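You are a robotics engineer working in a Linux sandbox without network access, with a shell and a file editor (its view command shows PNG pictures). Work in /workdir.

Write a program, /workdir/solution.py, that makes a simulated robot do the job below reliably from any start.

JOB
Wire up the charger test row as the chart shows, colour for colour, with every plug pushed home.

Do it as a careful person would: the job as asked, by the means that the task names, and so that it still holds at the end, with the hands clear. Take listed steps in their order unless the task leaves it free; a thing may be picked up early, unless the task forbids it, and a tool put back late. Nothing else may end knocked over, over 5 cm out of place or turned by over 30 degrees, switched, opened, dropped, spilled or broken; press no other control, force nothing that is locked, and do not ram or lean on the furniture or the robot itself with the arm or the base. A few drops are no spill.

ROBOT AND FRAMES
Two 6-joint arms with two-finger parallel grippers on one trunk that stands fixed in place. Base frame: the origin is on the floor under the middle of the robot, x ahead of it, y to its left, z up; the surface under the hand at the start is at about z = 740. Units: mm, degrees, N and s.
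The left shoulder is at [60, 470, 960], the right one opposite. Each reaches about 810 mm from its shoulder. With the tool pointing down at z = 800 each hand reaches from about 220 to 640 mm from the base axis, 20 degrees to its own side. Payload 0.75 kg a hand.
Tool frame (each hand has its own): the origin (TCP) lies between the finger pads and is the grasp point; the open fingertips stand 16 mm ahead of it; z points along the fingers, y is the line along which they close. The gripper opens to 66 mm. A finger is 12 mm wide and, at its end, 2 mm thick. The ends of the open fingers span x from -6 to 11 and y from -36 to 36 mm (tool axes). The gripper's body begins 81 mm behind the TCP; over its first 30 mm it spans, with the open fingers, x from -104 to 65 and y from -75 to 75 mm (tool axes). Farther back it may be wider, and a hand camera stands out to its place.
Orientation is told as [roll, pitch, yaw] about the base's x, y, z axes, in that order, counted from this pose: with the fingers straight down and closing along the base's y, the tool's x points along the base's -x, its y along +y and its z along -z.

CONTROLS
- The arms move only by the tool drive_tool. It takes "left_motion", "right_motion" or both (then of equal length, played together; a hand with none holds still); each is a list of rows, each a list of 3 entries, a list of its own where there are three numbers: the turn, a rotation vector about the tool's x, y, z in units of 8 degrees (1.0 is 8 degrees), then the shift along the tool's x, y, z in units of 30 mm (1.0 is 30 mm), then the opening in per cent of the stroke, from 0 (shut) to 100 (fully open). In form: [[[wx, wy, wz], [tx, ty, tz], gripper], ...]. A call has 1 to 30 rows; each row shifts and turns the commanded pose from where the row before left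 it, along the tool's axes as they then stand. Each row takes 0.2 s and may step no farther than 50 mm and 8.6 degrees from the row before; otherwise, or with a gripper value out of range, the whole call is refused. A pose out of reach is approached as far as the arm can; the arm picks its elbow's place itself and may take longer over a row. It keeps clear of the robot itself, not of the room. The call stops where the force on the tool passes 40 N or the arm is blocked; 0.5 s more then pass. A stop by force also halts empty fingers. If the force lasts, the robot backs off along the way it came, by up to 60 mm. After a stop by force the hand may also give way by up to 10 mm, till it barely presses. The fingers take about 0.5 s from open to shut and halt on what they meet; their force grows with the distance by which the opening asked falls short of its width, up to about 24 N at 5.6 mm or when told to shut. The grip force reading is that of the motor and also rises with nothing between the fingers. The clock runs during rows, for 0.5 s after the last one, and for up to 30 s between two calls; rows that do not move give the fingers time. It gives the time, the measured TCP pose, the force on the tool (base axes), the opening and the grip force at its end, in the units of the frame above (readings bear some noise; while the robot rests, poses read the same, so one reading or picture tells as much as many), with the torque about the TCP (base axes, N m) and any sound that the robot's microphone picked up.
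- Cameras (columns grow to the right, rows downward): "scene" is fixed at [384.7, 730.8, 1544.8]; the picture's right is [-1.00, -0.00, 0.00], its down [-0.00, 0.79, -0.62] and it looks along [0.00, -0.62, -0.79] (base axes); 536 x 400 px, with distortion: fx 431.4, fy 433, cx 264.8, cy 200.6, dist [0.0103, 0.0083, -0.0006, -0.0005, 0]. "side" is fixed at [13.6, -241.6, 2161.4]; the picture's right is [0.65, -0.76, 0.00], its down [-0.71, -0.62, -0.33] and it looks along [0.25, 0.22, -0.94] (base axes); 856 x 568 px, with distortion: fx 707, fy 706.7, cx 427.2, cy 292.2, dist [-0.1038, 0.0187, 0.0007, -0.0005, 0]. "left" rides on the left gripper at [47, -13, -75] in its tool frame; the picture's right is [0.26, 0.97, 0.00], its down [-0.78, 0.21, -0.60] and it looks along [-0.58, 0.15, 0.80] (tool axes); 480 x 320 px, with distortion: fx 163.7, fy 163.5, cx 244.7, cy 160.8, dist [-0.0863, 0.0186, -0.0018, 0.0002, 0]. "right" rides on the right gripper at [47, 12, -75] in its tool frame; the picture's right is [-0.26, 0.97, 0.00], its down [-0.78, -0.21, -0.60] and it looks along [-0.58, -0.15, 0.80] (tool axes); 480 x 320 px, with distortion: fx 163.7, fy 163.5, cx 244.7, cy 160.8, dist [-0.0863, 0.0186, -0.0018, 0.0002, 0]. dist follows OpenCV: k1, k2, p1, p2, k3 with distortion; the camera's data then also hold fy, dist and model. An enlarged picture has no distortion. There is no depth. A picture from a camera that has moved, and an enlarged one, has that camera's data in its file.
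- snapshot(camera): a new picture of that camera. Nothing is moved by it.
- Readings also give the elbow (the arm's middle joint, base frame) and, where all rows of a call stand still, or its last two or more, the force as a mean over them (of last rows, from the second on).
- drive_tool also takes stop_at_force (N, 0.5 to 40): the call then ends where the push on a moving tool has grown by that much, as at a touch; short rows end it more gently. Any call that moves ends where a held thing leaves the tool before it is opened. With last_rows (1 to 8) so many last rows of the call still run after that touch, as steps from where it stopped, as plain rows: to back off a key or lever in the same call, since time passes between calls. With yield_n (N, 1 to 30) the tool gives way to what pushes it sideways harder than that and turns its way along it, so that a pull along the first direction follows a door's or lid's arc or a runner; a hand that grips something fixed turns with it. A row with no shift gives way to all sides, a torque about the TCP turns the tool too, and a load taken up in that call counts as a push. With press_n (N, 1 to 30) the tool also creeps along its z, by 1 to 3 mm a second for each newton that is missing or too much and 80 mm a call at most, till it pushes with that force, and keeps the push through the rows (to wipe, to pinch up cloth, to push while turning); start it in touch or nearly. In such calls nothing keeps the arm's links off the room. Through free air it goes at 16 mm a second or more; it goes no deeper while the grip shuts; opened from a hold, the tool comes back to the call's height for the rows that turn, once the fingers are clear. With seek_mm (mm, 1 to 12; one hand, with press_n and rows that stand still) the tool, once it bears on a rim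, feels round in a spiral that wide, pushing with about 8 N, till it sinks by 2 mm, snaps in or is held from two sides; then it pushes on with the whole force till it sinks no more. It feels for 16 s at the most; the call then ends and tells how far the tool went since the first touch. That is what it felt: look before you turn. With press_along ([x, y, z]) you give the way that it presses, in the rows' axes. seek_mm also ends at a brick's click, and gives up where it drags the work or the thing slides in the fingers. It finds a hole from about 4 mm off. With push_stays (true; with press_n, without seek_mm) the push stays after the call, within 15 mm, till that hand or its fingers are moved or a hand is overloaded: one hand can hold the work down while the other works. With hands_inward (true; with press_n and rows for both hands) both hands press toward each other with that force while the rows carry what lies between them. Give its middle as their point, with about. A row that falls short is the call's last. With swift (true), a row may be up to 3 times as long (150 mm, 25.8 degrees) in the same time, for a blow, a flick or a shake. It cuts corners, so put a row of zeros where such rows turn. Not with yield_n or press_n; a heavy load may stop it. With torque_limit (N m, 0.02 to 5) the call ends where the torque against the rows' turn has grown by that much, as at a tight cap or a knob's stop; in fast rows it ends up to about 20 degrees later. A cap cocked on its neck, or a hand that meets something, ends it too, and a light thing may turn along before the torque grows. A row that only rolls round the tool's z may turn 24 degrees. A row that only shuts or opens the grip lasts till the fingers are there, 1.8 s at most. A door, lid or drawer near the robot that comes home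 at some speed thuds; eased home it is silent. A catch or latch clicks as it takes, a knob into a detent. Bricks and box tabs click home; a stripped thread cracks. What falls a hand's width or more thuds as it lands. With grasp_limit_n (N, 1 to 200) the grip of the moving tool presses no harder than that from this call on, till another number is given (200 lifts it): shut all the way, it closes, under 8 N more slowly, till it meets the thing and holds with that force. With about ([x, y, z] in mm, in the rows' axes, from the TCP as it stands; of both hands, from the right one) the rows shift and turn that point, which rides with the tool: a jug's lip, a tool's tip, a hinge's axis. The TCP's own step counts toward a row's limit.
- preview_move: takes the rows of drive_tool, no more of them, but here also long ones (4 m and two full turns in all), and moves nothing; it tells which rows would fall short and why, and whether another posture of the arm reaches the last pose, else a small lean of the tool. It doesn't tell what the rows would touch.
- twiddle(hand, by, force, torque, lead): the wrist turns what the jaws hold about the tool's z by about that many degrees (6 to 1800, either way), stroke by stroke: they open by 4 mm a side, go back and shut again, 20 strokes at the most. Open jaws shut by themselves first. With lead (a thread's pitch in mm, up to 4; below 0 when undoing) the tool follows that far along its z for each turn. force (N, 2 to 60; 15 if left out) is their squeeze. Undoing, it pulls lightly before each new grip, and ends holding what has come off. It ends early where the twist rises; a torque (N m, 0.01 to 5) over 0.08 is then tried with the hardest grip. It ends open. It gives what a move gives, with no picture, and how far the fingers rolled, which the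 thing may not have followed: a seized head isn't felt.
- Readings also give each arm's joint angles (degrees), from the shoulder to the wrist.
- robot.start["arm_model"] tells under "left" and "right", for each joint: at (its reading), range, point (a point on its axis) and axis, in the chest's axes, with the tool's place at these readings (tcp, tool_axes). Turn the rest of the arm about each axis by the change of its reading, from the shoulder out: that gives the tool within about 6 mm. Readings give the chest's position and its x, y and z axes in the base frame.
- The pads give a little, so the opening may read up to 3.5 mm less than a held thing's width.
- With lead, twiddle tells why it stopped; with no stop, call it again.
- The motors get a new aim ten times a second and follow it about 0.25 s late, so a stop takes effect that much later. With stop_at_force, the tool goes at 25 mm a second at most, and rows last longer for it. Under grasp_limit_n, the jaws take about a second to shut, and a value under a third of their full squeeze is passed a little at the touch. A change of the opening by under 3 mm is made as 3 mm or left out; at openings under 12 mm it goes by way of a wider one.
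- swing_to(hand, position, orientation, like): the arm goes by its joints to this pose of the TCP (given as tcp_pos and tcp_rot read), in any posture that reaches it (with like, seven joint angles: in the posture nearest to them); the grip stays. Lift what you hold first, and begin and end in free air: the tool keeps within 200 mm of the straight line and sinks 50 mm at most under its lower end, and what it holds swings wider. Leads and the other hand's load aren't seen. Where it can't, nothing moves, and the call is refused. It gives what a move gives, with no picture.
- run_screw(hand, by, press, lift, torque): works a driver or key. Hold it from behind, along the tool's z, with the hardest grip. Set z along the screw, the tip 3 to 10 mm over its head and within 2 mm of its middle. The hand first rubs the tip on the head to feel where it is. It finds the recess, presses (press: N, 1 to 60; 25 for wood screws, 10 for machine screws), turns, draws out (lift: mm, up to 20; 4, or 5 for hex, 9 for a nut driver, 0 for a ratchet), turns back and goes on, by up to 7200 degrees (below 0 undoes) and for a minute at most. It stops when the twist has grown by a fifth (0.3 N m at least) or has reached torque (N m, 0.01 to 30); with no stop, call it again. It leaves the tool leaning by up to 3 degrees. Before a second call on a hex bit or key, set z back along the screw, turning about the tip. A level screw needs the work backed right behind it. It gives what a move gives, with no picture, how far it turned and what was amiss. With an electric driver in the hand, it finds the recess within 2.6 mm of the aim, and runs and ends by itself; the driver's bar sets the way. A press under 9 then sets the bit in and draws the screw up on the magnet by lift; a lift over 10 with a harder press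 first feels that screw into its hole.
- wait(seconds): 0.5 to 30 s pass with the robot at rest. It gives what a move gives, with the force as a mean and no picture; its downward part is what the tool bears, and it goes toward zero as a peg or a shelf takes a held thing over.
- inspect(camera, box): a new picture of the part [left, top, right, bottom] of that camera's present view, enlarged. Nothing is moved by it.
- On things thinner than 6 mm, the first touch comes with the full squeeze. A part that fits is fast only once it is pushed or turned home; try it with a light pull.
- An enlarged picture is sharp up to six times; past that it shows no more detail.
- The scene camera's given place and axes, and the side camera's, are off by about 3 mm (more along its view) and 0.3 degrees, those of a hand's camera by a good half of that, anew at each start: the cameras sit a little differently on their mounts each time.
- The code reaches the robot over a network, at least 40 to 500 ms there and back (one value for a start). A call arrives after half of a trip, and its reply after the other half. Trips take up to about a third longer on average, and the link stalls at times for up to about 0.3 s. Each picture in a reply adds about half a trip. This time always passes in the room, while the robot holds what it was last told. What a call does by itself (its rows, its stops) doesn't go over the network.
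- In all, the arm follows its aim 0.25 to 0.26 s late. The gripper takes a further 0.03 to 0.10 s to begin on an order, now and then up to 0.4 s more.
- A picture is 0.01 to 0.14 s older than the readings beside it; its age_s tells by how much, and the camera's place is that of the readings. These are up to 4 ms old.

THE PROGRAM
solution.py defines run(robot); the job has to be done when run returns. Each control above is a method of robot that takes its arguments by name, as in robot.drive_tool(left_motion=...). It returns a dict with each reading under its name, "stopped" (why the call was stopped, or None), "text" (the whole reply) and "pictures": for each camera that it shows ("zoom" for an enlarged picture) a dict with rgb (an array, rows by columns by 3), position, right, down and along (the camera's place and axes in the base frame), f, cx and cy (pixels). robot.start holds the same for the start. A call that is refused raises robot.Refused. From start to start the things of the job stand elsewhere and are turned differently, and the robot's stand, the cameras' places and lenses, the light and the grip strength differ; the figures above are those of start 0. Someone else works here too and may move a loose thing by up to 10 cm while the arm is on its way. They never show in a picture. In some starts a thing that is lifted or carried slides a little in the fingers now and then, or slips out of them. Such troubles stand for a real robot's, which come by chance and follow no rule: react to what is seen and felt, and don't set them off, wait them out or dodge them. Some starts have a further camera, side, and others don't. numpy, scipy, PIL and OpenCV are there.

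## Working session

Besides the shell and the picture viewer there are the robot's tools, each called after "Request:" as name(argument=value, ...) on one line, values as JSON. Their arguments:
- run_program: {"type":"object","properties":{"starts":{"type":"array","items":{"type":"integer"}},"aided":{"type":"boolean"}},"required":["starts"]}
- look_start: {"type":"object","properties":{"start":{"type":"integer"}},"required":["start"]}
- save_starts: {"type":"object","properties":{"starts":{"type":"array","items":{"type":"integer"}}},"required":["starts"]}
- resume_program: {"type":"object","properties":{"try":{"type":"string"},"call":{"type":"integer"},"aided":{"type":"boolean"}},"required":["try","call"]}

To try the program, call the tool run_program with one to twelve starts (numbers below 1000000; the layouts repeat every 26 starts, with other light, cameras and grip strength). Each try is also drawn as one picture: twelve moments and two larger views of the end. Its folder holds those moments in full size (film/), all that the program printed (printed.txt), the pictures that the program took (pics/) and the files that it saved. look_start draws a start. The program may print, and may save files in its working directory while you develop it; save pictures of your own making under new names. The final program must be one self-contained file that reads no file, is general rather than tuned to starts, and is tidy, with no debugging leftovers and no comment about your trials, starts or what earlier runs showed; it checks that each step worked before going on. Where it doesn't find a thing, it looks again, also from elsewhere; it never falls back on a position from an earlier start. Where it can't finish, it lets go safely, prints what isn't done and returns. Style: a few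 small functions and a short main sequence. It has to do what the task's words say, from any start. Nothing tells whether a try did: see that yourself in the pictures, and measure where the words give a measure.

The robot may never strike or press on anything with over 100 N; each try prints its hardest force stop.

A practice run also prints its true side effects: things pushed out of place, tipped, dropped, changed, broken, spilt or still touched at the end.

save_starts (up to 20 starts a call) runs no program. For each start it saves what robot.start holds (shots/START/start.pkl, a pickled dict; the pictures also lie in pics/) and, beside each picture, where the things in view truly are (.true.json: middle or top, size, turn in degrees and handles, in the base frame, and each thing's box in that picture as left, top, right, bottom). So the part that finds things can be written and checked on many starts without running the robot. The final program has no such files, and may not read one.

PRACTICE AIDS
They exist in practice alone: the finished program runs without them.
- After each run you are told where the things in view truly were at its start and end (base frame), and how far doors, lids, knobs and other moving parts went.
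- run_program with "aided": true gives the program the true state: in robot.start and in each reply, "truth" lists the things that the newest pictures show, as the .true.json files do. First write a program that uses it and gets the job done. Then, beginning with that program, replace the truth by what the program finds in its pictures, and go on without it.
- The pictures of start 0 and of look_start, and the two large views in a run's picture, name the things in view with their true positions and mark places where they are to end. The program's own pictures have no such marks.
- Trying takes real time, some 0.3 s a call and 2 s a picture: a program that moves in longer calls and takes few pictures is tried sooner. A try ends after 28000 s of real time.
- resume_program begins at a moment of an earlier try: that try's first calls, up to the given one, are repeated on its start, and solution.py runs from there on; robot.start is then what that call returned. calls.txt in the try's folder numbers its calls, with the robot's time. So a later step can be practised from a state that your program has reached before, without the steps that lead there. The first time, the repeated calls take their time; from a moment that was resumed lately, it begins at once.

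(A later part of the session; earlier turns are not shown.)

```bash
cd /workdir && sed -n 480,1066p src/job.py
```

```text
    def backing(guess):
        return guess[0] ** 2 + sum(score ** 2 for score, row in found if distance(row[:3, 3], guess[1][:3, 3]) < 60)

    return sorted(found, key=backing, reverse=True)


def calibrate(cell):
    """Show each hand's camera the row from several sides. False if one of them doesn't find it."""
    for arm, side in zip(cell.arms, (1, -1)):
        sound = 0
        for x, y, tilt, yaw in ((-110, 280, 5, 0), (-110, 170, 30, -20), (-120, 330, 25, -60), (-130, 220, 20, 50),
                                (-150, 250, 15, 20), (-140, 360, 10, -30), (-160, 140, 25, 0)):
            q = arm.solve(pose([x, side * y, 125], euler(0, -tilt, side * yaw) @ FINGERS_DOWN))
            if sound < 4 and q is not None:
                cell.use(arm).travel(q)
                view = arm.look(balance=True)
                fit = cell.calibration.update(arm, view, span=(7, 3, 2, 2)[sound])
                sound += fit is not None
                log('cal', arm.side, fit and (fit.found, round(fit.share, 2)), arm.errors[1], pp(cell.row))  #D
        if sound < 2:
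            return False
    return True


def get_bearings(cell, robot):
    """Find the row and the errors of both arms, and begin the map of the bench. False if the row isn't found."""
    for _ in range(2):
        for score, row in row_guesses(robot):
            stand_back(cell)
            cell.calibration.restart(row, 9 if score > 0.7 else 25)
            if attempt(cell, calibrate):
                cell.bench = Bench(cell.row)
                return True
        stand_back(cell)
    return False


def overlook(cell, point, zoom, height=290):
    """Look at a point from above, with the hand that gets there more easily, and note what lies there."""
    views = []
    for arm, tilt, aside in product(cell.arms, (5, -10, 20, -25), (0, 0.3, -0.2)):
        sight = np.array([-np.tan(np.radians(tilt + 7)), aside if arm.side == 'left' else -aside, 1])
        camera, axes = point + height * sight, euler(0, -tilt, 0) @ FINGERS_DOWN
        T = pose(camera - axes @ arm.camera[:3, 3], axes)
        blocked = hidden(point[None] - 12 * X, unit(sight)[None], cell.row, BOXES)[0] or camera[0] > -10
        cost = arm.strain(T) + 5 * blocked + 3 * abs(aside) + abs(tilt - 5) / 30 + 0.5 * (arm is not cell.active)
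        views.append((cost, arm, T))
    _, arm, T = min(views, key=first)
    cell.bench.stale[cell.bench.within(point, 30)] = False
    cell.use(arm).grip = 66.0
    arm.travel(arm.posture(T))
    view = arm.look(point, zoom, balance=True)
    cell.calibration.update(arm, view)
    cell.note(view)
    rec_view(arm, view, ('survey', point)); log('  look', point, arm.side); show(view, 'survey', row=True)  #D
    return view


def survey(cell, colour=None):
    """Look over the bench: all of it, or until a plug of this colour turns up."""
    while not (colour and cell.bench.plugs(colour)):
        point = cell.bench.stalest(colour)
        if point is None:
            break
        attempt(cell, overlook, point, 1.7)


def fresh_job(cell):
    """The next job, chosen on a map that is up to date: all over for a new lead, along the cord for a begun one."""
    if cell.hanging:
        return cell.hanging.pop()
    while True:
        colour = next_lead(cell)
        if colour is None:
            return None
        point = cell.bench.stalest() if len(cell.open_sockets(colour)) == 2 else None
        point = cell.bench.stalest(colour, reach=12) if point is None else point
        if point is None:
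            cell.lead, cell.on_top = colour, cell.on_top and colour == cell.lead
            return next_job(cell, colour)
        attempt(cell, overlook, point, 1.7)


def sight_plug(view, colour, guesses, reach, least=10):
    """A loose plug's pose as its outline in a view gives it, or None if the fit has not the least merit asked."""
    guesses = [(inverse(view.pose) @ plug, handicap) for plug, handicap in guesses]
    covariance = spread([reach, reach, 2], np.array([2.2, 1.8, 2.2]) * reach)
    fit = fit_plug(view, colour, guesses, covariance, reach, view.likeness(colour))
    seen = view.pose @ fit.pose
    log('  sight', colour, pp(seen), fit.found, round(fit.share, 2), 'merit', round(fit.merit, 1), 'under', round(underside(seen, colour), 1))  #D
    show(view, 'sight_' + colour, plug=(colour, fit.pose))  #D
    if fit.merit < least or fit.share < 0.45 + least / 100:
        return None
    sight = view.pose[:3, 3] - seen[:3, 3]
    seen = pose(sight / sight[2] * max(0, -underside(seen, colour))) @ seen
    return rolled(unrolled(seen), wrapped(roll_of(seen), period(colour)))


def look_closely(cell, way, target):
    """A picture of a place from where the hand will come down on it."""
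    arm = cell.use(way.arm)
    arm.grip = WEDGE
    arm.travel(arm.shifted(arm.posture(target @ inverse(way.held)), 75 * Z))
    view = arm.look(target[:3, 3], 2.2, balance=True)
    cell.note(view)
    rec_view(arm, view, ('close', target))  #D
    return view


def examine(cell, job):
    """Look again at a plug that is on the map. Gives its pose, taken as level, or None if there is none."""
    colour, plug, way = job.colour, job.plug, plan(cell, job)
    view = look_closely(cell, way, plug) if way.kind else overlook(cell, plug[:3, 3], 3.0)
    eye = view.pose[:3, 3]
    near = [other for other in cell.bench.plugs(colour) if distance(other[:3, 3], plug[:3, 3]) < 25]
    plug = near[0] if near else plug
    reverse = [(T @ pose(axes=euler(0, 0, 180)), handicap + 1) for T, handicap in resting_poses(plug, colour, eye)]
    seen = sight_plug(view, colour, [*resting_poses(plug, colour, eye), *reverse[::5]], 4)
    if seen is None:
        cell.bench.mistaken += [(colour, other[:3, 3]) for other in near[:1]]
        return None
    return pose(seen[:3, 3], euler(roll_of(seen), 0, heading(seen)))


def sight_held(arm, colour, held, slack):
    """A picture of the plug in the fingers, and its pose there: None if it is not as it should be."""
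    view = arm.look((arm.tool @ held)[:3, 3] + 8 * X, 4)
    rec_view(arm, view, ('held', colour, held, slack))  #D
    guesses = []
    for T, pitch in product(pinched(held, colour, arm.opening)[:2], (0, -9, 9, -18, 18)):
        guess = pose(T[:3, 3], euler(0, pitch, 0) @ T[:3, :3])
        end_on = 45 < tilt_of(guess) < 90       # the plug's back alone fits such a pose too well
        guesses.append((inverse(arm.camera) @ guess, abs(pitch) / 8 + misfit(guess, colour, arm.opening) + 15 * end_on))
    likeness = np.maximum(view.likeness(colour), view.sheen(guesses[0][0]))
    fit = fit_plug(view, colour, guesses, spread([slack, 1.5, slack], [2 * slack, 2 * slack, 1]), slack, likeness)
    log('  held', colour, pp(arm.camera @ fit.pose), fit.found, round(fit.share, 2), 'merit', round(fit.merit, 1), 'open', arm.opening, 'moved', between(held, arm.camera @ fit.pose) * [1, 1, 1, 57, 57, 57])  #D
    view.plug = (colour, fit.pose)  #D
    return view, arm.camera @ fit.pose if fit.found >= 8 and fit.share > 0.45 else None


def sight_seated(view, colour, socket):
    """The pose of the plug in a socket, be it home or hanging there askew, or None if there is none."""
    rolls = (0,) if colour in USB else (0, -30, 30)
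    plugs = [(pose(-out * X) @ seated(socket, roll), 0) for out, roll in product((0, 5), rolls)]
    plugs += [(pose(socket, euler(0, pitch, yaw)) @ pose(-(BODY + 6) * X), 6)
              for pitch, yaw in product((0, -18), (0, -14, 14, -28, 28))]
    guesses = [(inverse(view.pose) @ plug, handicap) for plug, handicap in plugs]
    likeness = view.likeness(colour, ['grey'] * (colour == 'black'))
    fit = fit_plug(view, colour, guesses, spread([3, 2, 0.8], [8, 2, 4]), 3, likeness)
    log('CHECK', colour, socket, fit.found, round(fit.share, 2), (view.pose @ fit.pose)[:3, 3] - seated(socket)[:3, 3], rpyof(view.pose @ fit.pose))  #D
    return view.pose @ fit.pose if fit.found > 15 and fit.share > 0.45 else None


def is_home(cell, socket, plug):
    return plug is not None and apply(plug, BODY * X)[0] > (-1.2 if cell.reseats[socket] < 2 else -2.0)


def check_socket(cell, colour, socket):
    """Look closely at a socket and note whether its plug is home, only part way in or gone. False if it is gone."""
    plug = sight_seated(overlook(cell, socket - 14 * X, 4, height=170), colour, socket)
    if is_home(cell, socket, plug):
        cell.wired.add(socket)
    else:
        if socket in cell.wired or plug is not None: log('LOST', colour, socket, plug is not None and round(plug[0, 3] + BODY, 1))  #D
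        cell.wired.discard(socket)
        cell.bench.disturb(colour, np.array(socket))
        if plug is not None and cell.tries[socket] < MOST_TRIES:
            cell.hanging.append(Job(colour, socket, rolled(unrolled(plug), wrapped(roll_of(plug), 90)), None))
    return plug is not None


def check_row(cell):
    """Look at every plug that was pushed in, box by box, and more closely if in doubt."""
    for middle in sorted((*STATIONS, SUPPLY, METER), reverse=cell.active.side == 'left'):
        ends = [(colour, end) for colour in LEADS for end in CHART[colour]
                if end in cell.wired and abs(end[1] - middle) < 70]
        if ends:
            view = overlook(cell, np.mean([end for _, end in ends], axis=0) - 22 * X, 2.2, height=200)
            rec_view(cell.active, view, ('check', ends))  #D
            for colour, socket in ends:
                if not is_home(cell, socket, sight_seated(view, colour, socket)):
                    check_socket(cell, colour, socket)
    return True


# ---------------------------------------------------------------- handling

def lower(glide, give=1.2):
    """Bring a gliding hand down onto its target or onto what is in the way. Gives how far above the target it ends."""
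    free = None
    for _ in range(10):
        error = glide.error
        if error[2] < give and np.hypot(*error[:2]) < 2.5:
            break
        glide.step(-error * [1, 1, min(1, max(3, 0.55 * error[2]) / max(error[2], 1e-6))], gain=0.5)
        log('    l', glide.error, glide.push, glide.arm.force)  #D
        if free is None or glide.error[2] < error[2] - 1.5:
            free = glide.lead, glide.push[2], glide.arm.force[2]
        elif glide.push[2] < free[1] - 3.5 or glide.arm.force[2] > free[2] + 10 or np.linalg.norm(glide.arm.force) > 27:
            glide.lead = free[0]
            glide.step(np.zeros(3))
            break
    log('  lowered', glide.error, glide.push)  #D
    return glide.error[2]


def dive(way, plug, opening):
    """Go to just over a plug with the jaws nearly shut, so that they part the cords that hang there, and open them."""
    way.arm.grip = WEDGE
    Glide(way.arm, 10 * Z, plug @ inverse(way.held), 24 * rolled(plug, twist(way.held))[:3, 2])
    way.arm.set_grip(opening)


def lift(arm, held, colour, neighbours=()):
    """Lift a gripped plug. Gives its pose in the tool's frame, and whether that is sure.
    If one of its neighbours comes up with it, it is put back."""
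    start = arm.tool
    arm.shift(25 * Z, 50 * Z - 20 * (start @ held)[:3, 0])
    if arm.opening < 7:
        raise Setback('the fingers are empty')
    view, seen = sight_held(arm, colour, held, 2.5)
    show(view, 'lifted_' + colour, plug=view.plug)  #D
    sighted = inverse(arm.camera) @ (held if seen is None else seen)
    if any(rides_on(view, sighted, colour, other) for other in neighbours):
        lower(Glide(arm, held[:3, 3], start, 14 * Z), give=2)
        raise Setback('another lead has come up with the plug')
    if seen is None or misfit(seen, colour, arm.opening) > 1.8:
        return pinched(held, colour, arm.opening)[0], False
    arm.calibration.centre(arm, sighted[:3, 3])
    return upright(arm.camera @ sighted, colour), True


def grasp(cell, way, colour, plug):
    """Come down around a plug, as a last look shows it, and grip it. Gives the glide and the hold."""
    arm, opening = cell.use(way.arm), jaws(colour, way.held)
    dive(way, unrolled(plug), opening)
    view = arm.look(plug[:3, 3], 3.5)
    seen = sight_plug(view, colour, [(plug, -2), *resting_poses(plug, colour, view.pose[:3, 3])], 3, least=3)
    if seen is None or abs(wrapped(roll_of(seen) - roll_of(plug), period(colour))) > 30:
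        raise Setback('the plug is not as it was')
    pitch = -np.degrees(np.arcsin(seen[2, 0]))
    goals = [pose(seen[:3, 3], euler(0, share * pitch, heading(seen))) @ inverse(way.held) for share in (1, 0.5, 0)]
    goal = next((T for T in goals if cell.effort(arm, T, opening, margin=2) < 3.5), goals[-1])
    glide = Glide(arm, 10 * Z, goal, 15 * Z)
    if lower(glide) > 6:
        raise Setback('something is under the fingers')
    arm.close()
    return glide, inverse(arm.tool) @ seen


def pick(cell, job, way):
    """Take a plug up from the bench or out of a socket. Gives its pose in the fingers, and whether that is sure."""
    colour, socket, plug, _ = job
    neighbours = cell.bench.neighbours(colour, plug) if may_tug(cell, job) else ()
    cell.fumbles[socket] += 1
    cell.visited[colour].append(plug[:3, 3])
    _, held = grasp(cell, way, colour, plug)
    cell.bench.disturb(colour, plug[:3, 3])
    if is_in_socket(plug):
        cell.wired.discard(socket)
        way.arm.shift(-22 * unit(plug[:3, 0] * [1, 1, 0]), pace=5)
    held, sure = lift(way.arm, held, colour, neighbours)
    cell.fumbles[socket] = 0
    return held, sure


def is_askew(held, wanted):
    step = between(wanted, held)
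    return abs(twist(held)) > 7 or abs(np.degrees(step[4])) > 12 or tilt_of(held) > 43 or step[2] < -2.8


def settle(arm, held, wanted, colour, spot):
    """Press a plug that is askew in the fingers flat on the bench under a light grip, and take it firmly again."""
    log('  settle', pp(spot), 'twist', twist(held), 'step', between(wanted, held) * [1, 1, 1, 57, 57, 57])  #D
    goal = spot @ inverse(wanted)
    glide = Glide(arm, 10 * Z, raised(goal, max(0, -underside(goal @ held, colour))), 12 * Z)
    lower(glide)
    arm.set_grip(0, force=4)
    try:
        for force in (4, 7, 10, 13):
            glide.press(-force * Z)
            if apply(arm.tool, 10 * Z)[2] < apply(goal, 10 * Z)[2]:
                break
    finally:
        arm.set_grip(0)
    tool = arm.tool
    return lift(arm, inverse(tool) @ lying(*(tool @ held)[:2, 3], heading(spot)), colour)[0]


def let_go(arm, opening):
    """Take the strain off the hand, open it and lift it away."""
    arm.relax()
    arm.set_grip(min(66, opening))
    back = -20 * arm.tool[:3, 2]
    arm.shift(back, back + 45 * Z)


def lay_down(cell, job, arm, held):
    goal = staging_pose(cell, job._replace(plug=rolled(unrolled(arm.tool @ held), roll_of(job.plug))), arm, held)
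    log('  lay down', pp(goal @ held), 'twist', twist(held))  #D
    lower(Glide(arm, held[:3, 3], goal, 14 * Z), give=1.5)
    let_go(arm, jaws(job.colour, held))
    view = arm.look((goal @ held)[:3, 3], 1.6, balance=True)
    cell.note(view)
    show(view, 'laid_' + job.colour)  #D


def hoist(cell, job, arm, held):
    """Lift a lead by its held plug till it hangs free of all others, and lay it straight on top of them."""
    colour, plugs = job.colour, cell.bench.plugs(job.colour)
    end = plugs[0][:3, 3] if plugs else cell.bench.lost_end(colour, job.plug[:3, 3])
    cell.bench.cells[cell.bench.own(colour)] = BARE
    for arc in (peeling(arm, held, colour, end), paying_out(arm, held, colour, job.hoist.spot)):
        arm.move(*(arm.posture(T) for cost, T in arc if cost < np.inf), pace=25)
        log('  hoisted', pp(arm.tool @ held), arm.force); film(cell)  #D
    cell.on_top = True


def turn_over(cell, job, way):
    """Take a plug that lies on its side by the neck and lay it flat."""
    cell.fumbles[job.socket] += 1
    _, held = grasp(cell, way, job.colour, job.plug)
    cell.bench.disturb(job.colour, job.plug[:3, 3])
    log('  opening', way.arm.opening); show(way.arm.look(job.plug[:3, 3], 3), 'pinch')  #D
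    if not 0.3 < way.arm.opening < 8:
        raise Setback('the fingers have not got the neck')
    way.arm.shift(30 * Z)
    cell.fumbles[job.socket] = 0
    cell.turns[job.socket] = np.sign(twist(way.held))
    lay_down(cell, job, way.arm, upright(held, job.colour))


def tug(cell, job, end, point):
    """Draw a lead's end to an open place by its cord, taking that near a point. False if no piece of it is free."""
    colour = job.colour
    cell.tugs[job.socket] += 1
    known = cell.bench.own(colour)
    way, piece = tugging_way(cell, colour, point, known)
    if way.kind:
        look_closely(cell, way, piece)
        way, piece = tugging_way(cell, colour, piece[:3, 3], known)
    if not way.kind:
        log('  no tug')  #D
        return False
    arm, shift = cell.use(way.arm), tug_shift(cell, job, way, piece, end)
    log('  tug', colour, pp(piece), way.arm.side, way.cost, 'by', shift); showmap(cell)  #D
    cell.visited[colour].append(piece[:3, 3])
    arm.grip = PINCH
    lower(Glide(arm, 10 * Z, raised(piece, -2.5) @ inverse(way.held), 24 * Z), give=0)
    arm.set_grip(0)
    log('  opening', arm.opening); show(arm.look(piece[:3, 3], 3), 'pinch')  #D
    cell.bench.disturb(colour, end)
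    if not 0.3 < arm.opening < 4.5:
        raise Setback('the fingers have not got one cord')
    arm.shift(20 * Z, shift + 20 * Z, shift + 10 * Z)
    let_go(arm, PINCH)
    cell.fumbles[job.socket] = 0
    overlook(cell, np.r_[trailed(piece[:3, 3], piece[None, :3, 3] + shift, end)[0, :2], 0], 1.7)
    return True


def feed(glide, roll, advance, gain=0.4):
    """One step toward the socket, on a ramp from below that keeps the socket in the camera's sight."""
    error = glide.error
    error = error + euler(roll, 0, 0) @ Z * np.interp(error[0] + advance, (-16, -5), (5, 0))
    glide.step(np.r_[advance, -error[1:]], gain)
    log('    g', glide.error, glide.push, glide.arm.force)  #D


def line_up(arm, held, colour, socket, roll, offset):
    """Bring the tip up to the socket, going by a picture of both. Gives the glide and the hold."""
    goal, lean = pose(socket + offset - TIP * X, euler(roll, 0, 0)), roll + twist(held)
    glide = Glide(arm, apply(held, TIP * X), goal @ inverse(held), euler(lean, 0, 0) @ [-28, 0, -5])
    for _ in range(12):
        feed(glide, lean, 3, gain=0.7)
        if glide.error[0] > -17:
            break
    view, seen = sight_held(arm, colour, held, 1.5)
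    if seen is None: log('  unseen')  #D
    seen = held if seen is None else seen
    if misfit(seen, colour, arm.opening) > 4 or not 10 < tilt_of(seen) < 48:
        show(view, 'badheld_' + colour, plug=view.plug)  #D
        raise Setback('the plug has shifted in the fingers')
    view.hide(apply(inverse(arm.camera) @ seen, corners(-half_size(colour), half_size(colour))), 2)
    outline = partial(row_outline, around=socket, radius=9)
    fit = fit_edges(view, outline, view.pose, spread(1.2, 0.05), (15, 10, 6, 3, 3), 0.2)
    shift = (fit.pose @ inverse(view.pose)) if fit.found >= 7 else np.eye(4)
    log('  socket', fit.found, round(fit.share, 2), apply(shift, socket) - socket)  #D
    view.pose = fit.pose; show(view, 'socket_' + colour, row=True, plug=view.plug)  #D
    glide.point, glide.target = apply(seen, TIP * X), apply(inverse(shift), socket + offset)
    return glide, seen


def enter(glide, lean):
    """Centre the tip before the socket and feed it in until it meets resistance. True if that is inside."""
    for step in range(22):
        depth, off = glide.error[0], np.linalg.norm(glide.error[1:])
        if depth > -3.2 and off < 0.3 + 0.04 * step:
            break
        feed(glide, lean, np.interp(depth, (-7, -4, -2, 0), (2.2, 1.2, 0, -1)))
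    free = glide.lead
    for _ in range(7):
        feed(glide, lean, 1.5)
        if glide.error[0] > 2.5:
            break
    glide.lead = free
    if glide.error[0] > -3:
        glide.press(6 * X)
    log('  entered', glide.error)  #D
    return glide.error[0] > 2.5


def press_home(glide):
    """Push straight on, ever harder, till the plug is heard to snap in. Shoulder and elbow take turns at the end.
    False if the tip turns out to be caught on the socket's rim."""
    snaps = glide.arm.sounds.count('snap')
    for force, resting in zip((12, 16, 20, 23, 25, 27, 29, 31, 33, 35), (None,) * 4 + (1, 2) * 3):
        if glide.arm.sounds.count('snap') > snaps or glide.error[0] > 18:
            break
        if glide.error[0] < (2 if force < 20 else 4.3):
            return False
        with suppress(Setback):
            glide.press(force * X, resting)
    return True


def reseat(cell, job, way):
    """Grip a plug that has come part way out of its socket and push it in again."""
    glide, held = grasp(cell, way, job.colour, job.plug)
    glide.point, glide.target, glide.lead = apply(held, TIP * X), np.array(job.socket), np.zeros(3)
    press_home(glide)
    log('RESEATED', job.colour, job.socket)  #D
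    let_go(way.arm, jaws(job.colour) - 2)


def insert(cell, job, arm, held):
    """Carry a held plug to its socket and push it home. Gives its last pose in the fingers."""
    colour, socket, _, _ = job
    cost, roll = best_roll(cell, arm, held, colour, socket)
    log('  insert cost', cost, 'roll', roll)  #D
    if cost == np.inf:
        raise Setback('no way to the socket with this hold')
    arm.travel(arm.above(arm.posture(pose(socket - (TIP + 28) * X, euler(roll, 0, 0)) @ inverse(held))), pace=25)
    cell.calibration.update(arm, arm.look())
    snaps, offsets, pushes = cell.heard('snap'), [0 * Z, Z, -Z, Y, -Y], 0
    for _ in range(6):
        glide, seen = line_up(arm, held, colour, socket, roll, offsets[0])
        askew, held = np.degrees(np.linalg.norm(between(held, seen)[3:])), seen
        if askew < 5:
            offsets = offsets[1:] + offsets[:1]
            with suppress(Setback):
                if enter(glide, roll + twist(held)):
                    pushes += press_home(glide)
        if cell.heard('snap') > snaps:
            cell.wired.add(socket)
            log('HOME', colour, socket)  #D
            return held
        arm.relax()
        arm.shift(-(12 + max(0, glide.error[0])) * X, pace=4)
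        if pushes == 2:
            break
    cell.tries[socket, arm] += 1
    log('  FAILED')  #D
    return held


def carry(cell, job, way):
    """Take a plug to its socket if the way and the grasp allow it, else lay it down where it is handier."""
    arm, colour, plug = way.arm, job.colour, job.plug
    held, sure = pick(cell, job, way)
    try:
        if way.kind == 'insert' and abs(twist(held)) < 50 and (not sure or is_askew(held, hold(way.tilt))):
            spot = lying(min(plug[0, 3], -45), plug[1, 3], heading(plug))
            held = settle(arm, held, hold(way.tilt), colour, spot)
        if job.hoist:
            hoist(cell, job, arm, held)
        if way.kind == 'insert' and misfit(held, colour, arm.opening) < 2:
            held = insert(cell, job, arm, held)
    except Setback:
        log('  SETBACK', sys.exc_info()[1])  #D
        if arm.opening < 7:
            raise
    if job.socket in cell.wired:
        let_go(arm, jaws(colour) - 2)
    else:
        lay_down(cell, job, arm, held)


def prepare_spot(cell, job, way):
    """Look afresh at where the plug is likely to be laid down."""
    held = upright(rolled(way.held, roll_of(job.plug)), job.colour)
    for _ in range(3):
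        spot = (staging_pose(cell, job, way.arm, held) @ held)[:3, 3] * [1, 1, 0]
        if cell.bench.stale[cell.bench.within(spot, 35)].mean() < 0.2:
            break
        overlook(cell, spot, 1.7)


def look_for(cell, job):
    """Search the bench and the socket for a plug that is not on the map, and draw its lead out if it doesn't show."""
    survey(cell, job.colour)
    if not cell.bench.plugs(job.colour):
        cell.tries[job.socket] += 1
        end = cell.bench.lost_end(job.colour, np.mean(CHART[job.colour], axis=0))
        if not check_socket(cell, job.colour, job.socket):
            tug(cell, job, end, end)


def work_on(cell, job):
    """Bring a plug one step nearer to being home in its socket."""
    colour, socket, plug, _ = job
    log('JOB', colour, socket, plug is not None and pp(plug), job.hoist and ('HOIST', job.hoist.arm.side, pp(job.hoist.spot)), 'try', cell.tries[socket], 't', max(a.reply['time'] for a in cell.arms), 'call', REC['n'])  #D
    if plug is None:
        return look_for(cell, job)
    plug = plug if is_in_socket(plug) else examine(cell, job)
    if plug is None:
        return
    job = job._replace(plug=plug)
    way = plan(cell, job)
    log('  plan', way.kind, way.arm and way.arm.side, round(way.cost, 2), way.kind and (way.tilt, round(twist(way.held))), 'lies', rpyof(job.plug)[0], 'clutter', round(100 * cell.bench.clutter(colour, job.plug)), round(100 * cell.bench.cover(colour, job.plug)))  #D
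    cell.tries[socket] += 1
    if is_in_socket(plug):
        cell.wired.add(socket)      # so that it is checked again, whatever happens now
        cell.reseats[socket] += not job.hoist
        if way.kind and not job.hoist and cell.reseats[socket] % 3 and plug[0, 0] > 0.96:
            return reseat(cell, job, way)
    elif not way.kind or may_tug(cell, job) and is_buried(cell, job):
        if tug(cell, job, plug[:3, 3], apply(plug, -55 * X)):
            return
    if way.kind in ('stage', 'turn') and not job.hoist:
        prepare_spot(cell, job, way)
    if way.kind:
        (turn_over if way.kind == 'turn' else carry)(cell, job, way)


def attempt(cell, step, *arguments):
    """Do a step. If it goes wrong, free the hand and give None."""
    try:
        return step(cell, *arguments)
    except Setback:
        log('  SETBACK outer', sys.exc_info()[1])  #D
        for _ in range(2 * bool(cell.active)):
            with suppress(Setback):
                return let_go(cell.active, cell.active.opening + 10)


def wire_up(cell):
    """Work until a last look finds nothing left to do. The row is also checked whenever a plug is heard to pop out."""
    checked, pops = False, 0
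    for _ in range(300):
        job = fresh_job(cell) if cell.heard('pop') == pops else None
        if job:
            checked = False
            attempt(cell, work_on, job)
        elif checked and cell.heard('pop') == pops:
            break
        else:
            pops = cell.heard('pop')
            checked = attempt(cell, check_row)
        rec_save()  #D
        if time.time() - T0 > 4500: break  #D


def stand_back(cell):
    for arm in cell.arms:
        cell.active = arm
        attempt(cell, lambda _: arm.park())
    cell.active = None


def report(cell):
    for colour in LEADS:
        if cell.open_sockets(colour):
            print(f'Not done: {len(cell.open_sockets(colour))} plug(s) of the {colour} lead are not home.')


def run(robot):
    record(robot)  #D
    cell = Cell(robot)
    if get_bearings(cell, robot):
        survey(cell)
        showmap(cell)  #D
        wire_up(cell)
        stand_back(cell)
    report(cell)
    log('END', len(cell.wired), {c: cell.open_sockets(c) for c in LEADS if cell.open_sockets(c)}, 'real', time.time() - T0)  #D
    final_pictures(robot, cell); rec_save()  #D
```

```bash
cd /workdir && sed -n '/^class Bench/,$p' src/vision.py; cat dbg.py; cat libx.py
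```

```text
class Bench:
    """A map of the bench top: the lead that each cell last showed, and whether it may have changed since."""
    CELL, CORNER = 1.5, np.array([120, 606, 6.0])
    POINTS = grid(CORNER, np.eye(3), (423, 1212), CELL)

    def __init__(self, row):
        x, y = self.POINTS[..., 0], self.POINTS[..., 1]
        self.open = ((x < -3) | (abs(y) > BOXES[0][1][1] + 3)) & (apply(row, self.POINTS)[..., 0] > STAND[1][0] - 14)
        self.cells = np.full(x.shape, BARE)
        self.stale = self.open.copy()
        self.mistaken = []

    def within(self, point, radius):
        return apart(self.POINTS, point) < radius

    def paint(self, view, row, obstacles):
        rgb, seen = colours_at(view, self.POINTS, int(view.f / 40))
        seen &= self.open
        sight = unit(view.pose[:3, 3] - self.POINTS[seen])
        seen[seen] = (sight[:, 2] > 0.6) & ~hidden(self.POINTS[seen], sight, row, obstacles)
        self.cells[seen] = lead_labels(rgb, seen)
        self.stale[seen] = False

    def disturb(self, colour, point):
        """Note that a lead has been taken from a place, which may have moved anything."""
        self.cells[self.within(point, 45) & self.own(colour)] = BARE
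        self.stale, self.mistaken = self.open.copy(), []

    def stalest(self, colour=None, reach=np.inf):
        """The place most worth a look: anywhere, or within some reach of a lead. None if all that is known."""
        stale = np.float32(cv2.morphologyEx(np.uint8(self.stale), cv2.MORPH_OPEN, np.ones((7, 7))))
        if colour:
            known = cv2.morphologyEx(np.uint8(self.own(colour)), cv2.MORPH_OPEN, np.ones((2, 2)))
            if reach == np.inf:
                known[self.within(np.mean(CHART[colour], axis=0), 30)] = 1
            gaps = np.minimum(cv2.distanceTransform(1 - known, cv2.DIST_L2, 3), 1000) * self.CELL
            stale *= (gaps < reach) / (1 + (gaps / 40) ** 2)
        else:
            stale *= abs(self.POINTS[..., 1]) < 500
        worth = cv2.blur(stale, (161, 81)) * (stale > 0) * (1 if colour else 1 + self.POINTS[..., 1] / 700)
        return self.POINTS.reshape(-1, 3)[worth.argmax()] if worth.any() else None

    def shares(self, mask, places, xs, ys):
        """For each place (x, y, yaw), the mean of a mask over a lattice of points laid there."""
        places = np.atleast_2d(places)
        lattice = np.array([complex(x, y) for x in xs for y in ys])
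        at = (places[:, 0] + 1j * places[:, 1])[:, None] + np.exp(1j * np.radians(places[:, 2:])) * lattice
        uv = np.stack([self.CORNER[1] - at.imag, self.CORNER[0] - at.real], -1) / self.CELL - 0.5
        return sample(np.float32(mask), uv).mean(1)

    def own(self, colour):
        return self.cells == LEADS.index(colour)

    def foreign(self, colour):
        """The cells of other leads, without specks and rims."""
        others = np.uint8(~self.own(colour) & (self.cells != BARE))
        return cv2.morphologyEx(others, cv2.MORPH_OPEN, np.ones((2, 2)))

    def plugs(self, colour):
        """Poses of the patches of a colour that are shaped like a plug with its cord, the best first."""
        own, half = np.float32(self.own(colour)), half_size(colour)[1]
        mass, soft = (cv2.GaussianBlur(own, (0, 0), size / self.CELL) for size in (5, 1.2))
        cord, covered = cv2.dilate(own, np.ones((3, 3))), self.foreign(colour)
        inside = np.linspace(-11, 11, 6), np.array([-1, 0, 1]) * (half / 3 + 2.5)
        found = []
        for peak in self.POINTS[(mass > 0.5) & (mass == cv2.dilate(mass, np.ones((15, 15))))][:40]:
            places = np.array(list(product(*(p + np.arange(-6, 7, 2) for p in peak[:2]), range(0, 360, 10))))
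            body = self.shares(soft + 0.6 * covered, places, *inside)
            tail = self.shares(np.maximum(cord, 0.4 * covered), places, np.linspace(-36, -18, 7), [0])
            halo = self.shares(soft, places, (-32, -24, -8, 0, 8), (-half - 5, half + 5))
            nose = self.shares(soft, places, (27, 31, 35), (-6, -3, 0, 3, 6))
            scores = body + 0.4 * tail - 0.6 * halo - 0.9 * nose - 0.1 * self.shares(soft, places, (17, 20), (-6, 0, 6))
            found.append((scores.max(), lying(*places[scores.argmax()])))
        plugs = []
        for score, plug in sorted(found, key=lambda match: -match[0]):
            taken = [other[:3, 3] for other in plugs] + [place for name, place in self.mistaken if name == colour]
            if score > 0.95 and all(distance(plug[:3, 3], place) > 16 for place in taken):
                plugs.append(plug)
        self.scores = sorted((round(float(f[0]), 2) for f in found), reverse=True)  #D
        return plugs

    def share(self, mask, T, xs, ys):
        return self.shares(mask, (*T[:2, 3], heading(T)), xs, ys)[0]

    def clutter(self, colour, plug, along=0.0):
        """The share of the fingers' way to a plug that other leads and its own cord take up."""
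        xs, width = along + np.linspace(-8, 8, 9), half_size(colour)[1] + 10
        return (self.share(self.foreign(colour), plug, xs, np.linspace(-width, width, 23))
                + self.share(self.own(colour), plug, xs, (-width, 2 - width, width - 2, width)) / 4)

    def cover(self, colour, plug):
        """The share of a plug and its strain relief that other leads lie on."""
        ys = np.linspace(-1, 1, 9) * (half_size(colour)[1] - 1.5)
        return self.share(self.foreign(colour), plug, np.linspace(-20, 10, 16), ys)

    def neighbours(self, colour, plug):
        """The other leads that come close to a plug."""
        foreign, lattice = self.foreign(colour), (np.linspace(-34, 8, 22), np.linspace(-20, 20, 21))
        return [other for other in LEADS if self.share(foreign * self.own(other), plug, *lattice) > 0.008]

    def traced(self, colour):
        """The cells of a lead without specks."""
        _, labels, stats, _ = cv2.connectedComponentsWithStats(np.uint8(self.own(colour)))
        return self.own(colour) & (stats[labels, cv2.CC_STAT_AREA] > 50)

    def touches(self, colour, other):
        return (cv2.dilate(np.uint8(self.traced(colour)), np.ones((5, 5))) & self.traced(other)).sum() > 3

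    def cord_pieces(self, colour):
        """Poses of straight pieces of a lead's cord."""
        own, pieces = self.own(colour), []
        depth = cv2.distanceTransform(np.uint8(own), cv2.DIST_L2, 3)
        for point in self.POINTS[own & (depth == cv2.dilate(depth, np.ones((3, 3)))) & (depth < 3)]:
            if all(distance(point, other[:3, 3]) > 15 for other in pieces):
                places = [(*point[:2], yaw) for yaw in range(-90, 90, 6)]
                along = self.shares(depth, places, np.linspace(-14, 14, 15), [0])
                if self.shares(own, places[along.argmax()], np.linspace(-14, 14, 15), [0])[0] > 0.9:
                    pieces.append(lying(*places[along.argmax()], CORD))
        return pieces

    def lost_end(self, colour, start):
        """Where a lead whose plug can't be made out most likely ends: at a doubtful patch, or far from a start."""
        doubtful = [place for name, place in self.mistaken if name == colour]
        points = [piece[:3, 3] for piece in self.cord_pieces(colour)] + [np.array(CHART[colour][0])]
        return doubtful[0] if doubtful else max(points, key=lambda point: distance(point, start))


import pickle, time, sys
np.set_printoptions(precision=2, suppress=True, linewidth=200)
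LOG=open('o.txt','w'); NPIC=[0]; T0=time.time()
def log(*a): print(*a,file=LOG,flush=True)
def rpyof(T): return Rotation.from_matrix(T[:3,:3]).as_euler('xyz',degrees=True).round(1)
def pp(T): return f'{T[:3,3].round(1)} {rpyof(T)}'
def brief(a): return [l for l in a.reply['text'].split('\n') if not l.startswith(('left','right','chest','time'))]
def overlay(view,items,k=1):
    im=np.clip(view.rgb[:,:,::-1],0,255).astype(np.uint8).copy()
    im=cv2.resize(im,None,fx=k,fy=k,interpolation=cv2.INTER_CUBIC)
    cs,_=cv2.findContours(cv2.resize((view.clear>0).astype(np.uint8),None,fx=k,fy=k,interpolation=0),cv2.RETR_LIST,cv2.CHAIN_APPROX_NONE); cv2.drawContours(im,cs,-1,(255,255,0),1)
    for eye,outline,col in items:
        local,uv,*_=lay_out(view,eye,outline)
        for u,z in zip(uv,local[:,2]):
            if z>20 and abs(u).max()<3000: cv2.circle(im,tuple(np.round((u+.5)*k-.5).astype(int)),1,col,-1)
    return im
def show(view,name,row=False,plug=None):
    it=[(view.pose,row_outline,(0,255,0))] if row else []
    if plug: it.append((inverse(plug[1]),partial(plug_outline,colour=plug[0]),(255,0,255)))
    NPIC[0]+=1; cv2.imwrite(f'd{NPIC[0]:03d}_{name}.jpg',overlay(view,it)); log(f'    [d{NPIC[0]:03d}]')
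def mapimage(b):
    pal=np.array([TONES[c][::-1] for c in LEADS]+[TONES['wood'][::-1]*0.7],np.uint8); im=pal[b.cells.astype(int)].copy(); im[b.stale&(b.cells==BARE)]=(70,95,105); im[~b.open]=(40,60,70)
    for c in LEADS:
        for p in b.plugs(c):
            u=[tuple(int(v) for v in ((b.CORNER-q)[1::-1]/b.CELL)) for q in (p[:3,3],apply(p,35*X))]; cv2.arrowedLine(im,*u,(255,0,255),1,tipLength=0.3)
    return im
def showmap(cell):
    NPIC[0]+=1; cv2.imwrite(f'd{NPIC[0]:03d}_map.png',mapimage(cell.bench)); log(f'    [d{NPIC[0]:03d}] map',{c:len(cell.bench.plugs(c)) for c in LEADS})
def final_pictures(robot,cell):
    showmap(cell)
    for c in ('side','scene'):
        p=robot.start['pictures'].get(c)
        if p is None: continue
        V=View(p); u=V.pixels(apply(inverse(V.told)@cell.row,corners((-200,-400,0),(20,400,70)))); s=np.array(p['rgb'].shape[1::-1])
        box=np.r_[np.clip(u.min(0),0,s),np.clip(u.max(0),0,s)]
        cv2.imwrite(f'end_{c}.jpg',robot.inspect(camera=c,box=[int(x) for x in box])['pictures']['zoom']['rgb'][:,:,::-1])


REC={'views':[], 'drives':[], 'n':0}
def record(robot):
    for name in ('drive_tool','inspect','snapshot','wait','preview_move','swing_to'):
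        def wrap(f):
            def g(*a,**k):
                REC['n']+=1
                return f(*a,**k)
            return g
        try: setattr(robot,name,wrap(getattr(robot,name)))
        except Exception as e: log('norec',name,e)
def rec_view(arm,view,tag):
    REC['views'].append(dict(n=REC['n'],side=arm.side,pose=view.pose,gains=view.gains,opening=arm.opening,camera=arm.camera,row=arm.errors[0],tag=tag,tool=arm.tool))
def rec_drive(arm):
    r=arm.reply; s=arm.side
    REC['drives'].append((s,arm.chain.solve(arm.aim),arm.joints,r[s+'_ft_force'],r[s+'_moment'],r['time'],arm.opening))
def rec_save():
    pickle.dump(REC,open('rec.pkl','wb'))
def film(cell):
    NPIC[0]+=1; log(f'    [f{NPIC[0]:03d}]')
    cv2.imwrite(f'f{NPIC[0]:03d}.jpg', cell.arms[0].robot.snapshot(camera='scene')['pictures']['scene']['rgb'][:, :, ::-1])
def undist(p):
    K=np.array([[p['f'],0,p['cx']],[0,p.get('fy',p['f']),p['cy']],[0,0,1]]); K2=K.copy(); K2[1,1]=p['f']
    q=dict(p); q['rgb']=cv2.undistort(p['rgb'],K,np.array(p['dist'],float),None,K2); return q
import json
def true_row(s):
    r=pickle.load(open('/workdir/rows.pkl','rb'))[s]; return pose(np.mean([k[1] for k in r],0),euler(0,0,np.mean([k[2] for k in r])))
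def true_plugs(s):
    seen={}
    for c in ('side','scene','left','right'):
        T=json.load(open(f'/workdir/shots/{s}/pics/000_{c}.true.json')); T=T['things'] if isinstance(T,dict) else T
        for t in T:
            if t['name'].endswith('plug'): seen[(t['name'],tuple(t['centre']))]=t
    return list(seen.values())
def load_views(run):
    R=pickle.load(open(f'{run}/rec.pkl','rb')); out=[]
    import glob
    names=sorted(glob.glob(run+'/pics/*_zoom.png'),key=lambda f:int(f.split('/')[-1].split('_')[0]))
    calls=[int(l.split()[0]) for l in open(run+'/calls.txt') if l.strip().endswith('inspect')]
    for v in R['views']:
        f=names[calls.index(v['n'])]
        p=json.load(open(f[:-3]+'json')); p['rgb']=cv2.imread(f)[:,:,::-1]
        V=View(p,v['gains'],False); V.pose=v['pose']; V.rec=v
        for part in fingers(v['opening']): V.hide(apply(inverse(v['camera']),part),V.f/160)
        out.append(V)
    return out
def some_views(run,kinds):
    R=pickle.load(open(f'{run}/rec.pkl','rb')); import glob
    names=sorted(glob.glob(run+'/pics/*_zoom.png'),key=lambda f:int(f.split('/')[-1].split('_')[0]))
    calls=[int(l.split()[0]) for l in open(run+'/calls.txt') if l.strip().endswith('inspect')]
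    for v in R['views']:
        if v['tag'][0] not in kinds or v['n'] not in calls or calls.index(v['n'])>=len(names): continue
        f=names[calls.index(v['n'])]
        p=json.load(open(f[:-3]+'json')); p['rgb']=cv2.imread(f)[:,:,::-1]
        V=View(p,v['gains'],False); V.pose=v['pose']; V.rec=v; V.run=run
        for part in fingers(v['opening']): V.hide(apply(inverse(v['camera']),part),V.f/160)
        yield V
```

```bash
cd /workdir && cat src/geo.py | sed -n 1,60p; cat src/arm.py
```

```text
from collections import Counter, namedtuple
from contextlib import suppress
from functools import lru_cache, partial
from itertools import combinations, product
from operator import itemgetter

import cv2
import numpy as np
from scipy.spatial import cKDTree
from scipy.spatial.transform import Rotation

X, Y, Z = np.eye(3)
FINGERS_DOWN = np.diag([-1.0, 1.0, -1.0])
first = itemgetter(0)


# ---------------------------------------------------------------- geometry

def unit(v):
    return v / (np.linalg.norm(v, axis=-1, keepdims=True) + 1e-12)


def turn(vector):
    return cv2.Rodrigues(np.array(vector, float))[0]


def euler(roll, pitch, yaw):
    roll, pitch, yaw = np.radians([roll, pitch, yaw])
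    return turn(yaw * Z) @ turn(pitch * Y) @ turn(roll * X)


def pose(position=(0, 0, 0), axes=np.eye(3)):
    T = np.eye(4)
    T[:3, :3], T[:3, 3] = axes, position
    return T


def inverse(T):
    return pose(-T[:3, :3].T @ T[:3, 3], T[:3, :3].T)


def apply(T, points):
    return np.asarray(points, float) @ T[:3, :3].T + T[:3, 3]


def moved(T, step):
    """T after a shift (mm) and a turn (rad) in its own axes."""
    return T @ pose(step[:3], turn(step[3:]))


def between(A, B):
    """The step that moves A onto B."""
    D = inverse(A) @ B
    return np.r_[D[:3, 3], Rotation.from_matrix(D[:3, :3]).as_rotvec()]


def raised(T, height):
    return pose(height * Z) @ T




# ---------------------------------------------------------------- the robot

class Calibration:
    """A Kalman filter over the row's place and, for each arm, its joint offsets and camera mount."""

    def __init__(self):
        self.restart(pose(), 0)

    def restart(self, row, doubt):
        arm = np.r_[0.6, 0.6, 0.8, 2.0, 1.5, 2.0, [1.7] * 3, np.radians([0.2] * 3)]
        self.x = np.r_[row[:3, 3], heading(row), np.zeros(24)]
        self.P = np.diag(np.r_[doubt, doubt, 2, doubt / 10, arm, arm] ** 2)

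    @staticmethod
    def split(x, side):
        own = x[4:16] if side == 'left' else x[16:]
        return pose(x[:3], euler(0, 0, x[3])), own[:6], own[6:]

    def camera(self, arm, view, x):
        row, offsets, mount = self.split(x, arm.side)
        error = arm.chain.forward(arm.joints + offsets) @ inverse(arm.chain.forward(arm.joints))
        return inverse(row) @ moved(error @ view.told, mount)

    def update(self, arm, view, span=0.0):
        """Fit the row in a view of this arm's camera, and learn from the fit if it is sound."""
        guess = view.pose
        A = np.transpose([between(guess, self.camera(arm, view, self.x + 0.001 * e)) / 0.001 for e in np.eye(28)])
        S = A @ self.P @ A.T + spread(0.5, 0.15)
        reach = max(3.0, view.f / 60)
        fit = fit_edges(view, row_outline, guess, S, np.r_[reach, np.geomspace(reach, 2, 5)], 0.6,
                        start=swing_search(view, guess, span) if span else None)
        step = between(guess, fit.pose)
        weight = np.linalg.inv(S)
        if fit.found < 20 or fit.share < 0.4 or step @ weight @ step > 30:
            return None
        gain = self.P @ A.T @ weight
        self.x = self.x + gain @ step
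        self.P = self.P - gain @ (S - fit.covariance) @ gain.T + 1e-4 * np.diag(np.diag(self.P))
        view.pose = fit.pose
        return fit

    def centre(self, arm, point):
        """Learn that a point given in the camera's axes lies midway between the fingers."""
        def aside(x):
            return apply(moved(arm.mount, self.split(x, arm.side)[2]), point)[1]

        A = np.array([(aside(self.x + 0.001 * e) - aside(self.x)) / 0.001 for e in np.eye(28)])
        gain = self.P @ A / (A @ self.P @ A + 0.4)
        self.x, self.P = self.x - gain * aside(self.x), self.P - np.outer(gain, A @ self.P)


class Setback(Exception):
    """A step that did not work. The hand lets go and the step is planned anew."""


class Arm:
    """One arm with its camera. Poses are true ones in the row's frame unless they are called read."""
    PLAY = np.array([0.15, 0.85, 0.5, 0.25, 0.25, 0.2])       # half the friction dead band of each joint
    STIFFNESS = np.array([3.4, 3.8, 5.0, 2.0, 2.0, 2.0])      # N m a degree
    SAFE = 112.0                                              # a height of the TCP that clears everything

    def __init__(self, robot, side, calibration):
        self.robot, self.side, self.calibration = robot, side, calibration
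        self.chain = Chain(robot.start, side)
        self.sounds = ''
        self.note(robot.start)
        self.aim, self.grip = self.read, 66.0
        self.lens = robot.start['pictures'][side]
        view = View(self.lens)
        self.gains = view.gains
        self.mount = inverse(self.chain.forward(self.chain.start)) @ view.told

    def note(self, reply):
        self.reply = reply
        self.read = pose(reply[self.side + '_tcp_pos'], euler(*reply[self.side + '_tcp_rot']) @ FINGERS_DOWN)
        self.joints = np.array(reply[self.side + '_joint angles'])[Chain.JOINTS]
        self.opening = reply[self.side + '_opening']
        self.force = np.array(reply[self.side + '_ft_force'])
        self.listen(reply)

    def listen(self, reply):
        self.sounds += reply.get('heard') or ''
        if reply.get('heard'): log('  HEARD', reply['heard'], self.side, reply.get('time'))  #D

    @property
    def errors(self):
        return self.calibration.split(self.calibration.x, self.side)

    @property
    def tool(self):
        row, offsets, _ = self.errors
        error = self.chain.forward(self.joints + offsets) @ inverse(self.chain.forward(self.joints))
        return inverse(row) @ error @ self.read

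    @property
    def camera(self):
        """The camera's pose in the tool's frame."""
        return moved(self.mount, self.errors[2])

    def solve(self, T):
        """The joint readings for a pose, or None where it is beyond the arm or near a singularity."""
        row, offsets, _ = self.errors
        q = self.chain.solve(row @ T)
        return q - offsets if q is not None and self.chain.allows(q - offsets) else None

    def strain(self, T):
        """0 for an easy posture, more toward the limits."""
        q = self.solve(T)
        if q is None:
            return np.inf
        limits = np.maximum(0, np.maximum(self.chain.limits[:, 0] - q, q - self.chain.limits[:, 1]) + 14).sum() / 8
        return limits + max(0, 55 - q[2], q[2] - 135) / 14 + max(0, 25 - q[4]) / 8

    def winds(self, A, B):
        """Whether the hand would go the long way round between two poses, winding up a cord that it holds."""
        start, end = self.solve(A), self.solve(B)
        return start is not None and end is not None and abs(self.chain.swing(start, end)) > 0.95 * np.pi

    def drive(self, reads, pace=45.0, **options):
        """Play read poses in rows of at most pace mm. Raises a Setback if something stops the hand."""
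        rows, aims = [], [self.aim]
        for T in reads:
            start, whole = aims[-1], between(aims[-1], T)
            count = int(max(np.linalg.norm(whole[:3]) / pace, np.degrees(np.linalg.norm(whole[3:])) / 8.4)) + 1
            aims += [moved(start, whole * (i + 1) / count) for i in range(count)]
        for a, b in zip(aims, aims[1:]):
            step = between(a, b)
            rows.append([(np.degrees(step[3:]) / 8).tolist(), (step[:3] / 30).tolist(), self.grip / 0.66])
        for i in range(0, len(rows), 30):
            self.note(self.robot.drive_tool(**{self.side + '_motion': rows[i:i + 30]}, **options))
            if self.reply['stopped']:
                self.aim = self.read
                log('STOP', self.side, self.reply['stopped'], self.tool[:3, 3])  #D
                raise Setback(self.reply['stopped'])
            if 'reach' in self.reply['text']: log('SHORT', [l[l.index('reach') - 80:][:200] for l in self.reply['text'].split('\n') if 'reach' in l])  #D
        self.aim = aims[-1]
        rec_drive(self)  #D
        if np.linalg.norm(self.force) > 36.5:
            self.ease()

    def ease(self):
        """Back off a little from the force limit, at which the robot drops its aim without a word."""
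        self.drive([moved(self.aim, 0.12 * between(self.aim, self.read))])
        log('  EASED', self.force)  #D
        if np.linalg.norm(self.force) < 17:
            self.aim = self.read

    def relax(self):
        self.drive([self.read], pace=10)

    def move(self, *postures, pace=40.0):
        """Go through joint angles on straight lines, as far as the arm's reach allows that."""
        qs = [self.chain.solve(self.aim)]
        for q in postures:
            qs += self.chain.line(qs[-1], q, pace)
        self.drive([self.chain.forward(q) for q in qs[1:] + qs[-1:]])
        for _ in range(3):      # far out, the arm rises slowly
            if distance(self.read[:3, 3], self.aim[:3, 3]) > 20:
                log('  lagging', self.aim[:3, 3] - self.read[:3, 3])  #D
                self.drive([self.aim] * 4)
        read = self.chain.solve(self.read)
        self.aim = self.chain.forward(read + np.clip(qs[-1] - read, -1.3 * self.PLAY, 1.3 * self.PLAY))
        if distance(self.read[:3, 3], self.chain.forward(qs[-1])[:3, 3]) > 30:
            raise Setback('the hand is held back')

    def shifted(self, q, shift):
        """The posture that shifts the tool from another: without a turn where the arm can do that."""
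        shift = self.errors[0][:3, :3] @ shift
        straight = self.chain.solve(pose(shift) @ self.chain.forward(q))
        sound = straight is not None and self.chain.allows(straight) and abs(straight - q).max() < 45
        return straight if sound else self.chain.shifted(q, shift)

    def shift(self, *shifts, pace=15.0):
        """Go through shifts that all count from where the tool is."""
        self.move(*(self.shifted(self.chain.solve(self.read), shift) for shift in shifts), pace=pace)

    def posture(self, T):
        q = self.solve(T)
        if q is None:
            raise Setback('out of reach')
        return q

    def above(self, q):
        return self.shifted(q, max(0, self.SAFE + BENCH_HEIGHT - self.chain.forward(q)[2, 3]) * Z)

    def travel(self, q, pace=40.0):
        """Go to a posture, over the top unless it is close by."""
        goal = self.chain.forward(q)
        if distance(self.read[:2, 3], goal[:2, 3]) < 25 and np.linalg.norm(between(self.read, goal)[3:]) < 0.5:
            self.move(q, pace=pace / 2)
        else:
            self.move(self.above(self.chain.solve(self.read)), self.above(q), q, pace=pace)

    def park(self):
        beside = pose([330, 440 if self.side == 'left' else -440, BENCH_HEIGHT + 240], FINGERS_DOWN)
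        self.travel(self.posture(inverse(self.errors[0]) @ beside))

    def set_grip(self, opening, force=200):
        self.grip = float(opening)
        self.drive([self.aim] * 4, grasp_limit_n=force)

    def close(self):
        """Shut the fingers with the strain taken off the hand, and go on if their jolt stops the call."""
        self.relax()
        try:
            self.set_grip(0)
        except Setback:
            self.set_grip(0)

    def look(self, point=None, zoom=1.0, balance=False):
        """A picture, enlarged around a point of the row's frame, with the fingers masked."""
        size = np.array(self.lens['rgb'].shape[1::-1])
        middle = size / 2
        if point is not None:
            local = apply(inverse(self.tool @ self.camera), point)
            ray = local[:2] / max(local[2], 1)
            k1, k2 = self.lens['dist'][:2]
            r2 = min(ray @ ray, 4)
            middle = self.lens['f'] * ray * (1 + k1 * r2 + k2 * r2 ** 2) + [self.lens['cx'], self.lens['cy']]
        half = size / zoom / 2
        middle = np.clip(middle, half, size - half)
        box = [int(round(v)) for v in np.r_[middle - half, middle + half]]
        reply = self.robot.inspect(camera=self.side, box=box)
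        self.listen(reply)
        view = View(reply['pictures']['zoom'], self.gains, balance)
        self.gains = view.gains
        view.pose = self.calibration.camera(self, view, self.calibration.x)
        for part in fingers(self.opening):
            view.hide(apply(inverse(self.camera), part), view.f / 160)
        return view


class Glide:
    """Fine moves of a point of the tool. The wrist rests, while each of the three big joints
    is aimed past its friction, whose share is learnt from step to step."""

    def __init__(self, arm, point, goal, offset):
        """Start with the point at an offset from where the goal pose has it."""
        self.arm, self.point = arm, point
        self.lead, self.way = np.zeros(3), np.zeros(3)
        self.target, self.joints = apply(goal, point), arm.posture(goal)
        arm.travel(arm.chain.shifted(self.joints, arm.errors[0][:3, :3] @ offset, point), pace=30)

    @property
    def error(self):
        return apply(self.arm.tool, self.point) - self.target

    @property
    def slopes(self):
        return self.arm.errors[0][:3, :3].T @ self.arm.chain.slopes(self.arm.joints, self.point)

    @property
    def push(self):
        """How far the aim leads the point beyond what friction needs, in mm."""
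        return self.slopes[:, :3] @ self.lead

    def reading(self):
        return (self.arm.chain.solve(self.arm.read)[:3] + self.arm.joints[:3]) / 2

    def aim_at(self, goal, pace, bend=0.0):
        aim = np.r_[goal + self.lead + self.way * Arm.PLAY[:3], self.joints[3:]] + bend
        self.arm.drive([self.arm.chain.forward(aim)], pace)

    def step(self, shift, gain=0.4):
        wanted = np.linalg.solve(self.slopes[:, :3], shift)
        self.way = np.where(abs(wanted) > 0.03, np.sign(wanted), self.way)
        goal = self.reading() + wanted
        self.aim_at(goal, max(1.5, np.linalg.norm(shift) / 2))
        self.lead = np.clip(self.lead + gain * (goal - self.reading()), -4, 4)

    def press(self, force, resting=None):
        """Bend every joint so far that the point, which must bear on something, pushes with a force in N.
        A resting joint leaves part of its load to its friction, which keeps the force reading low."""
        self.way = np.sign(np.linalg.solve(self.slopes[:, :3], force)) * np.where(np.arange(3) == resting, -0.4, 1)
        self.aim_at(self.reading(), 10, np.degrees(force @ self.slopes) / 1000 / Arm.STIFFNESS)
        log('    p', force, self.error, self.arm.force, self.arm.opening)  #D
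```

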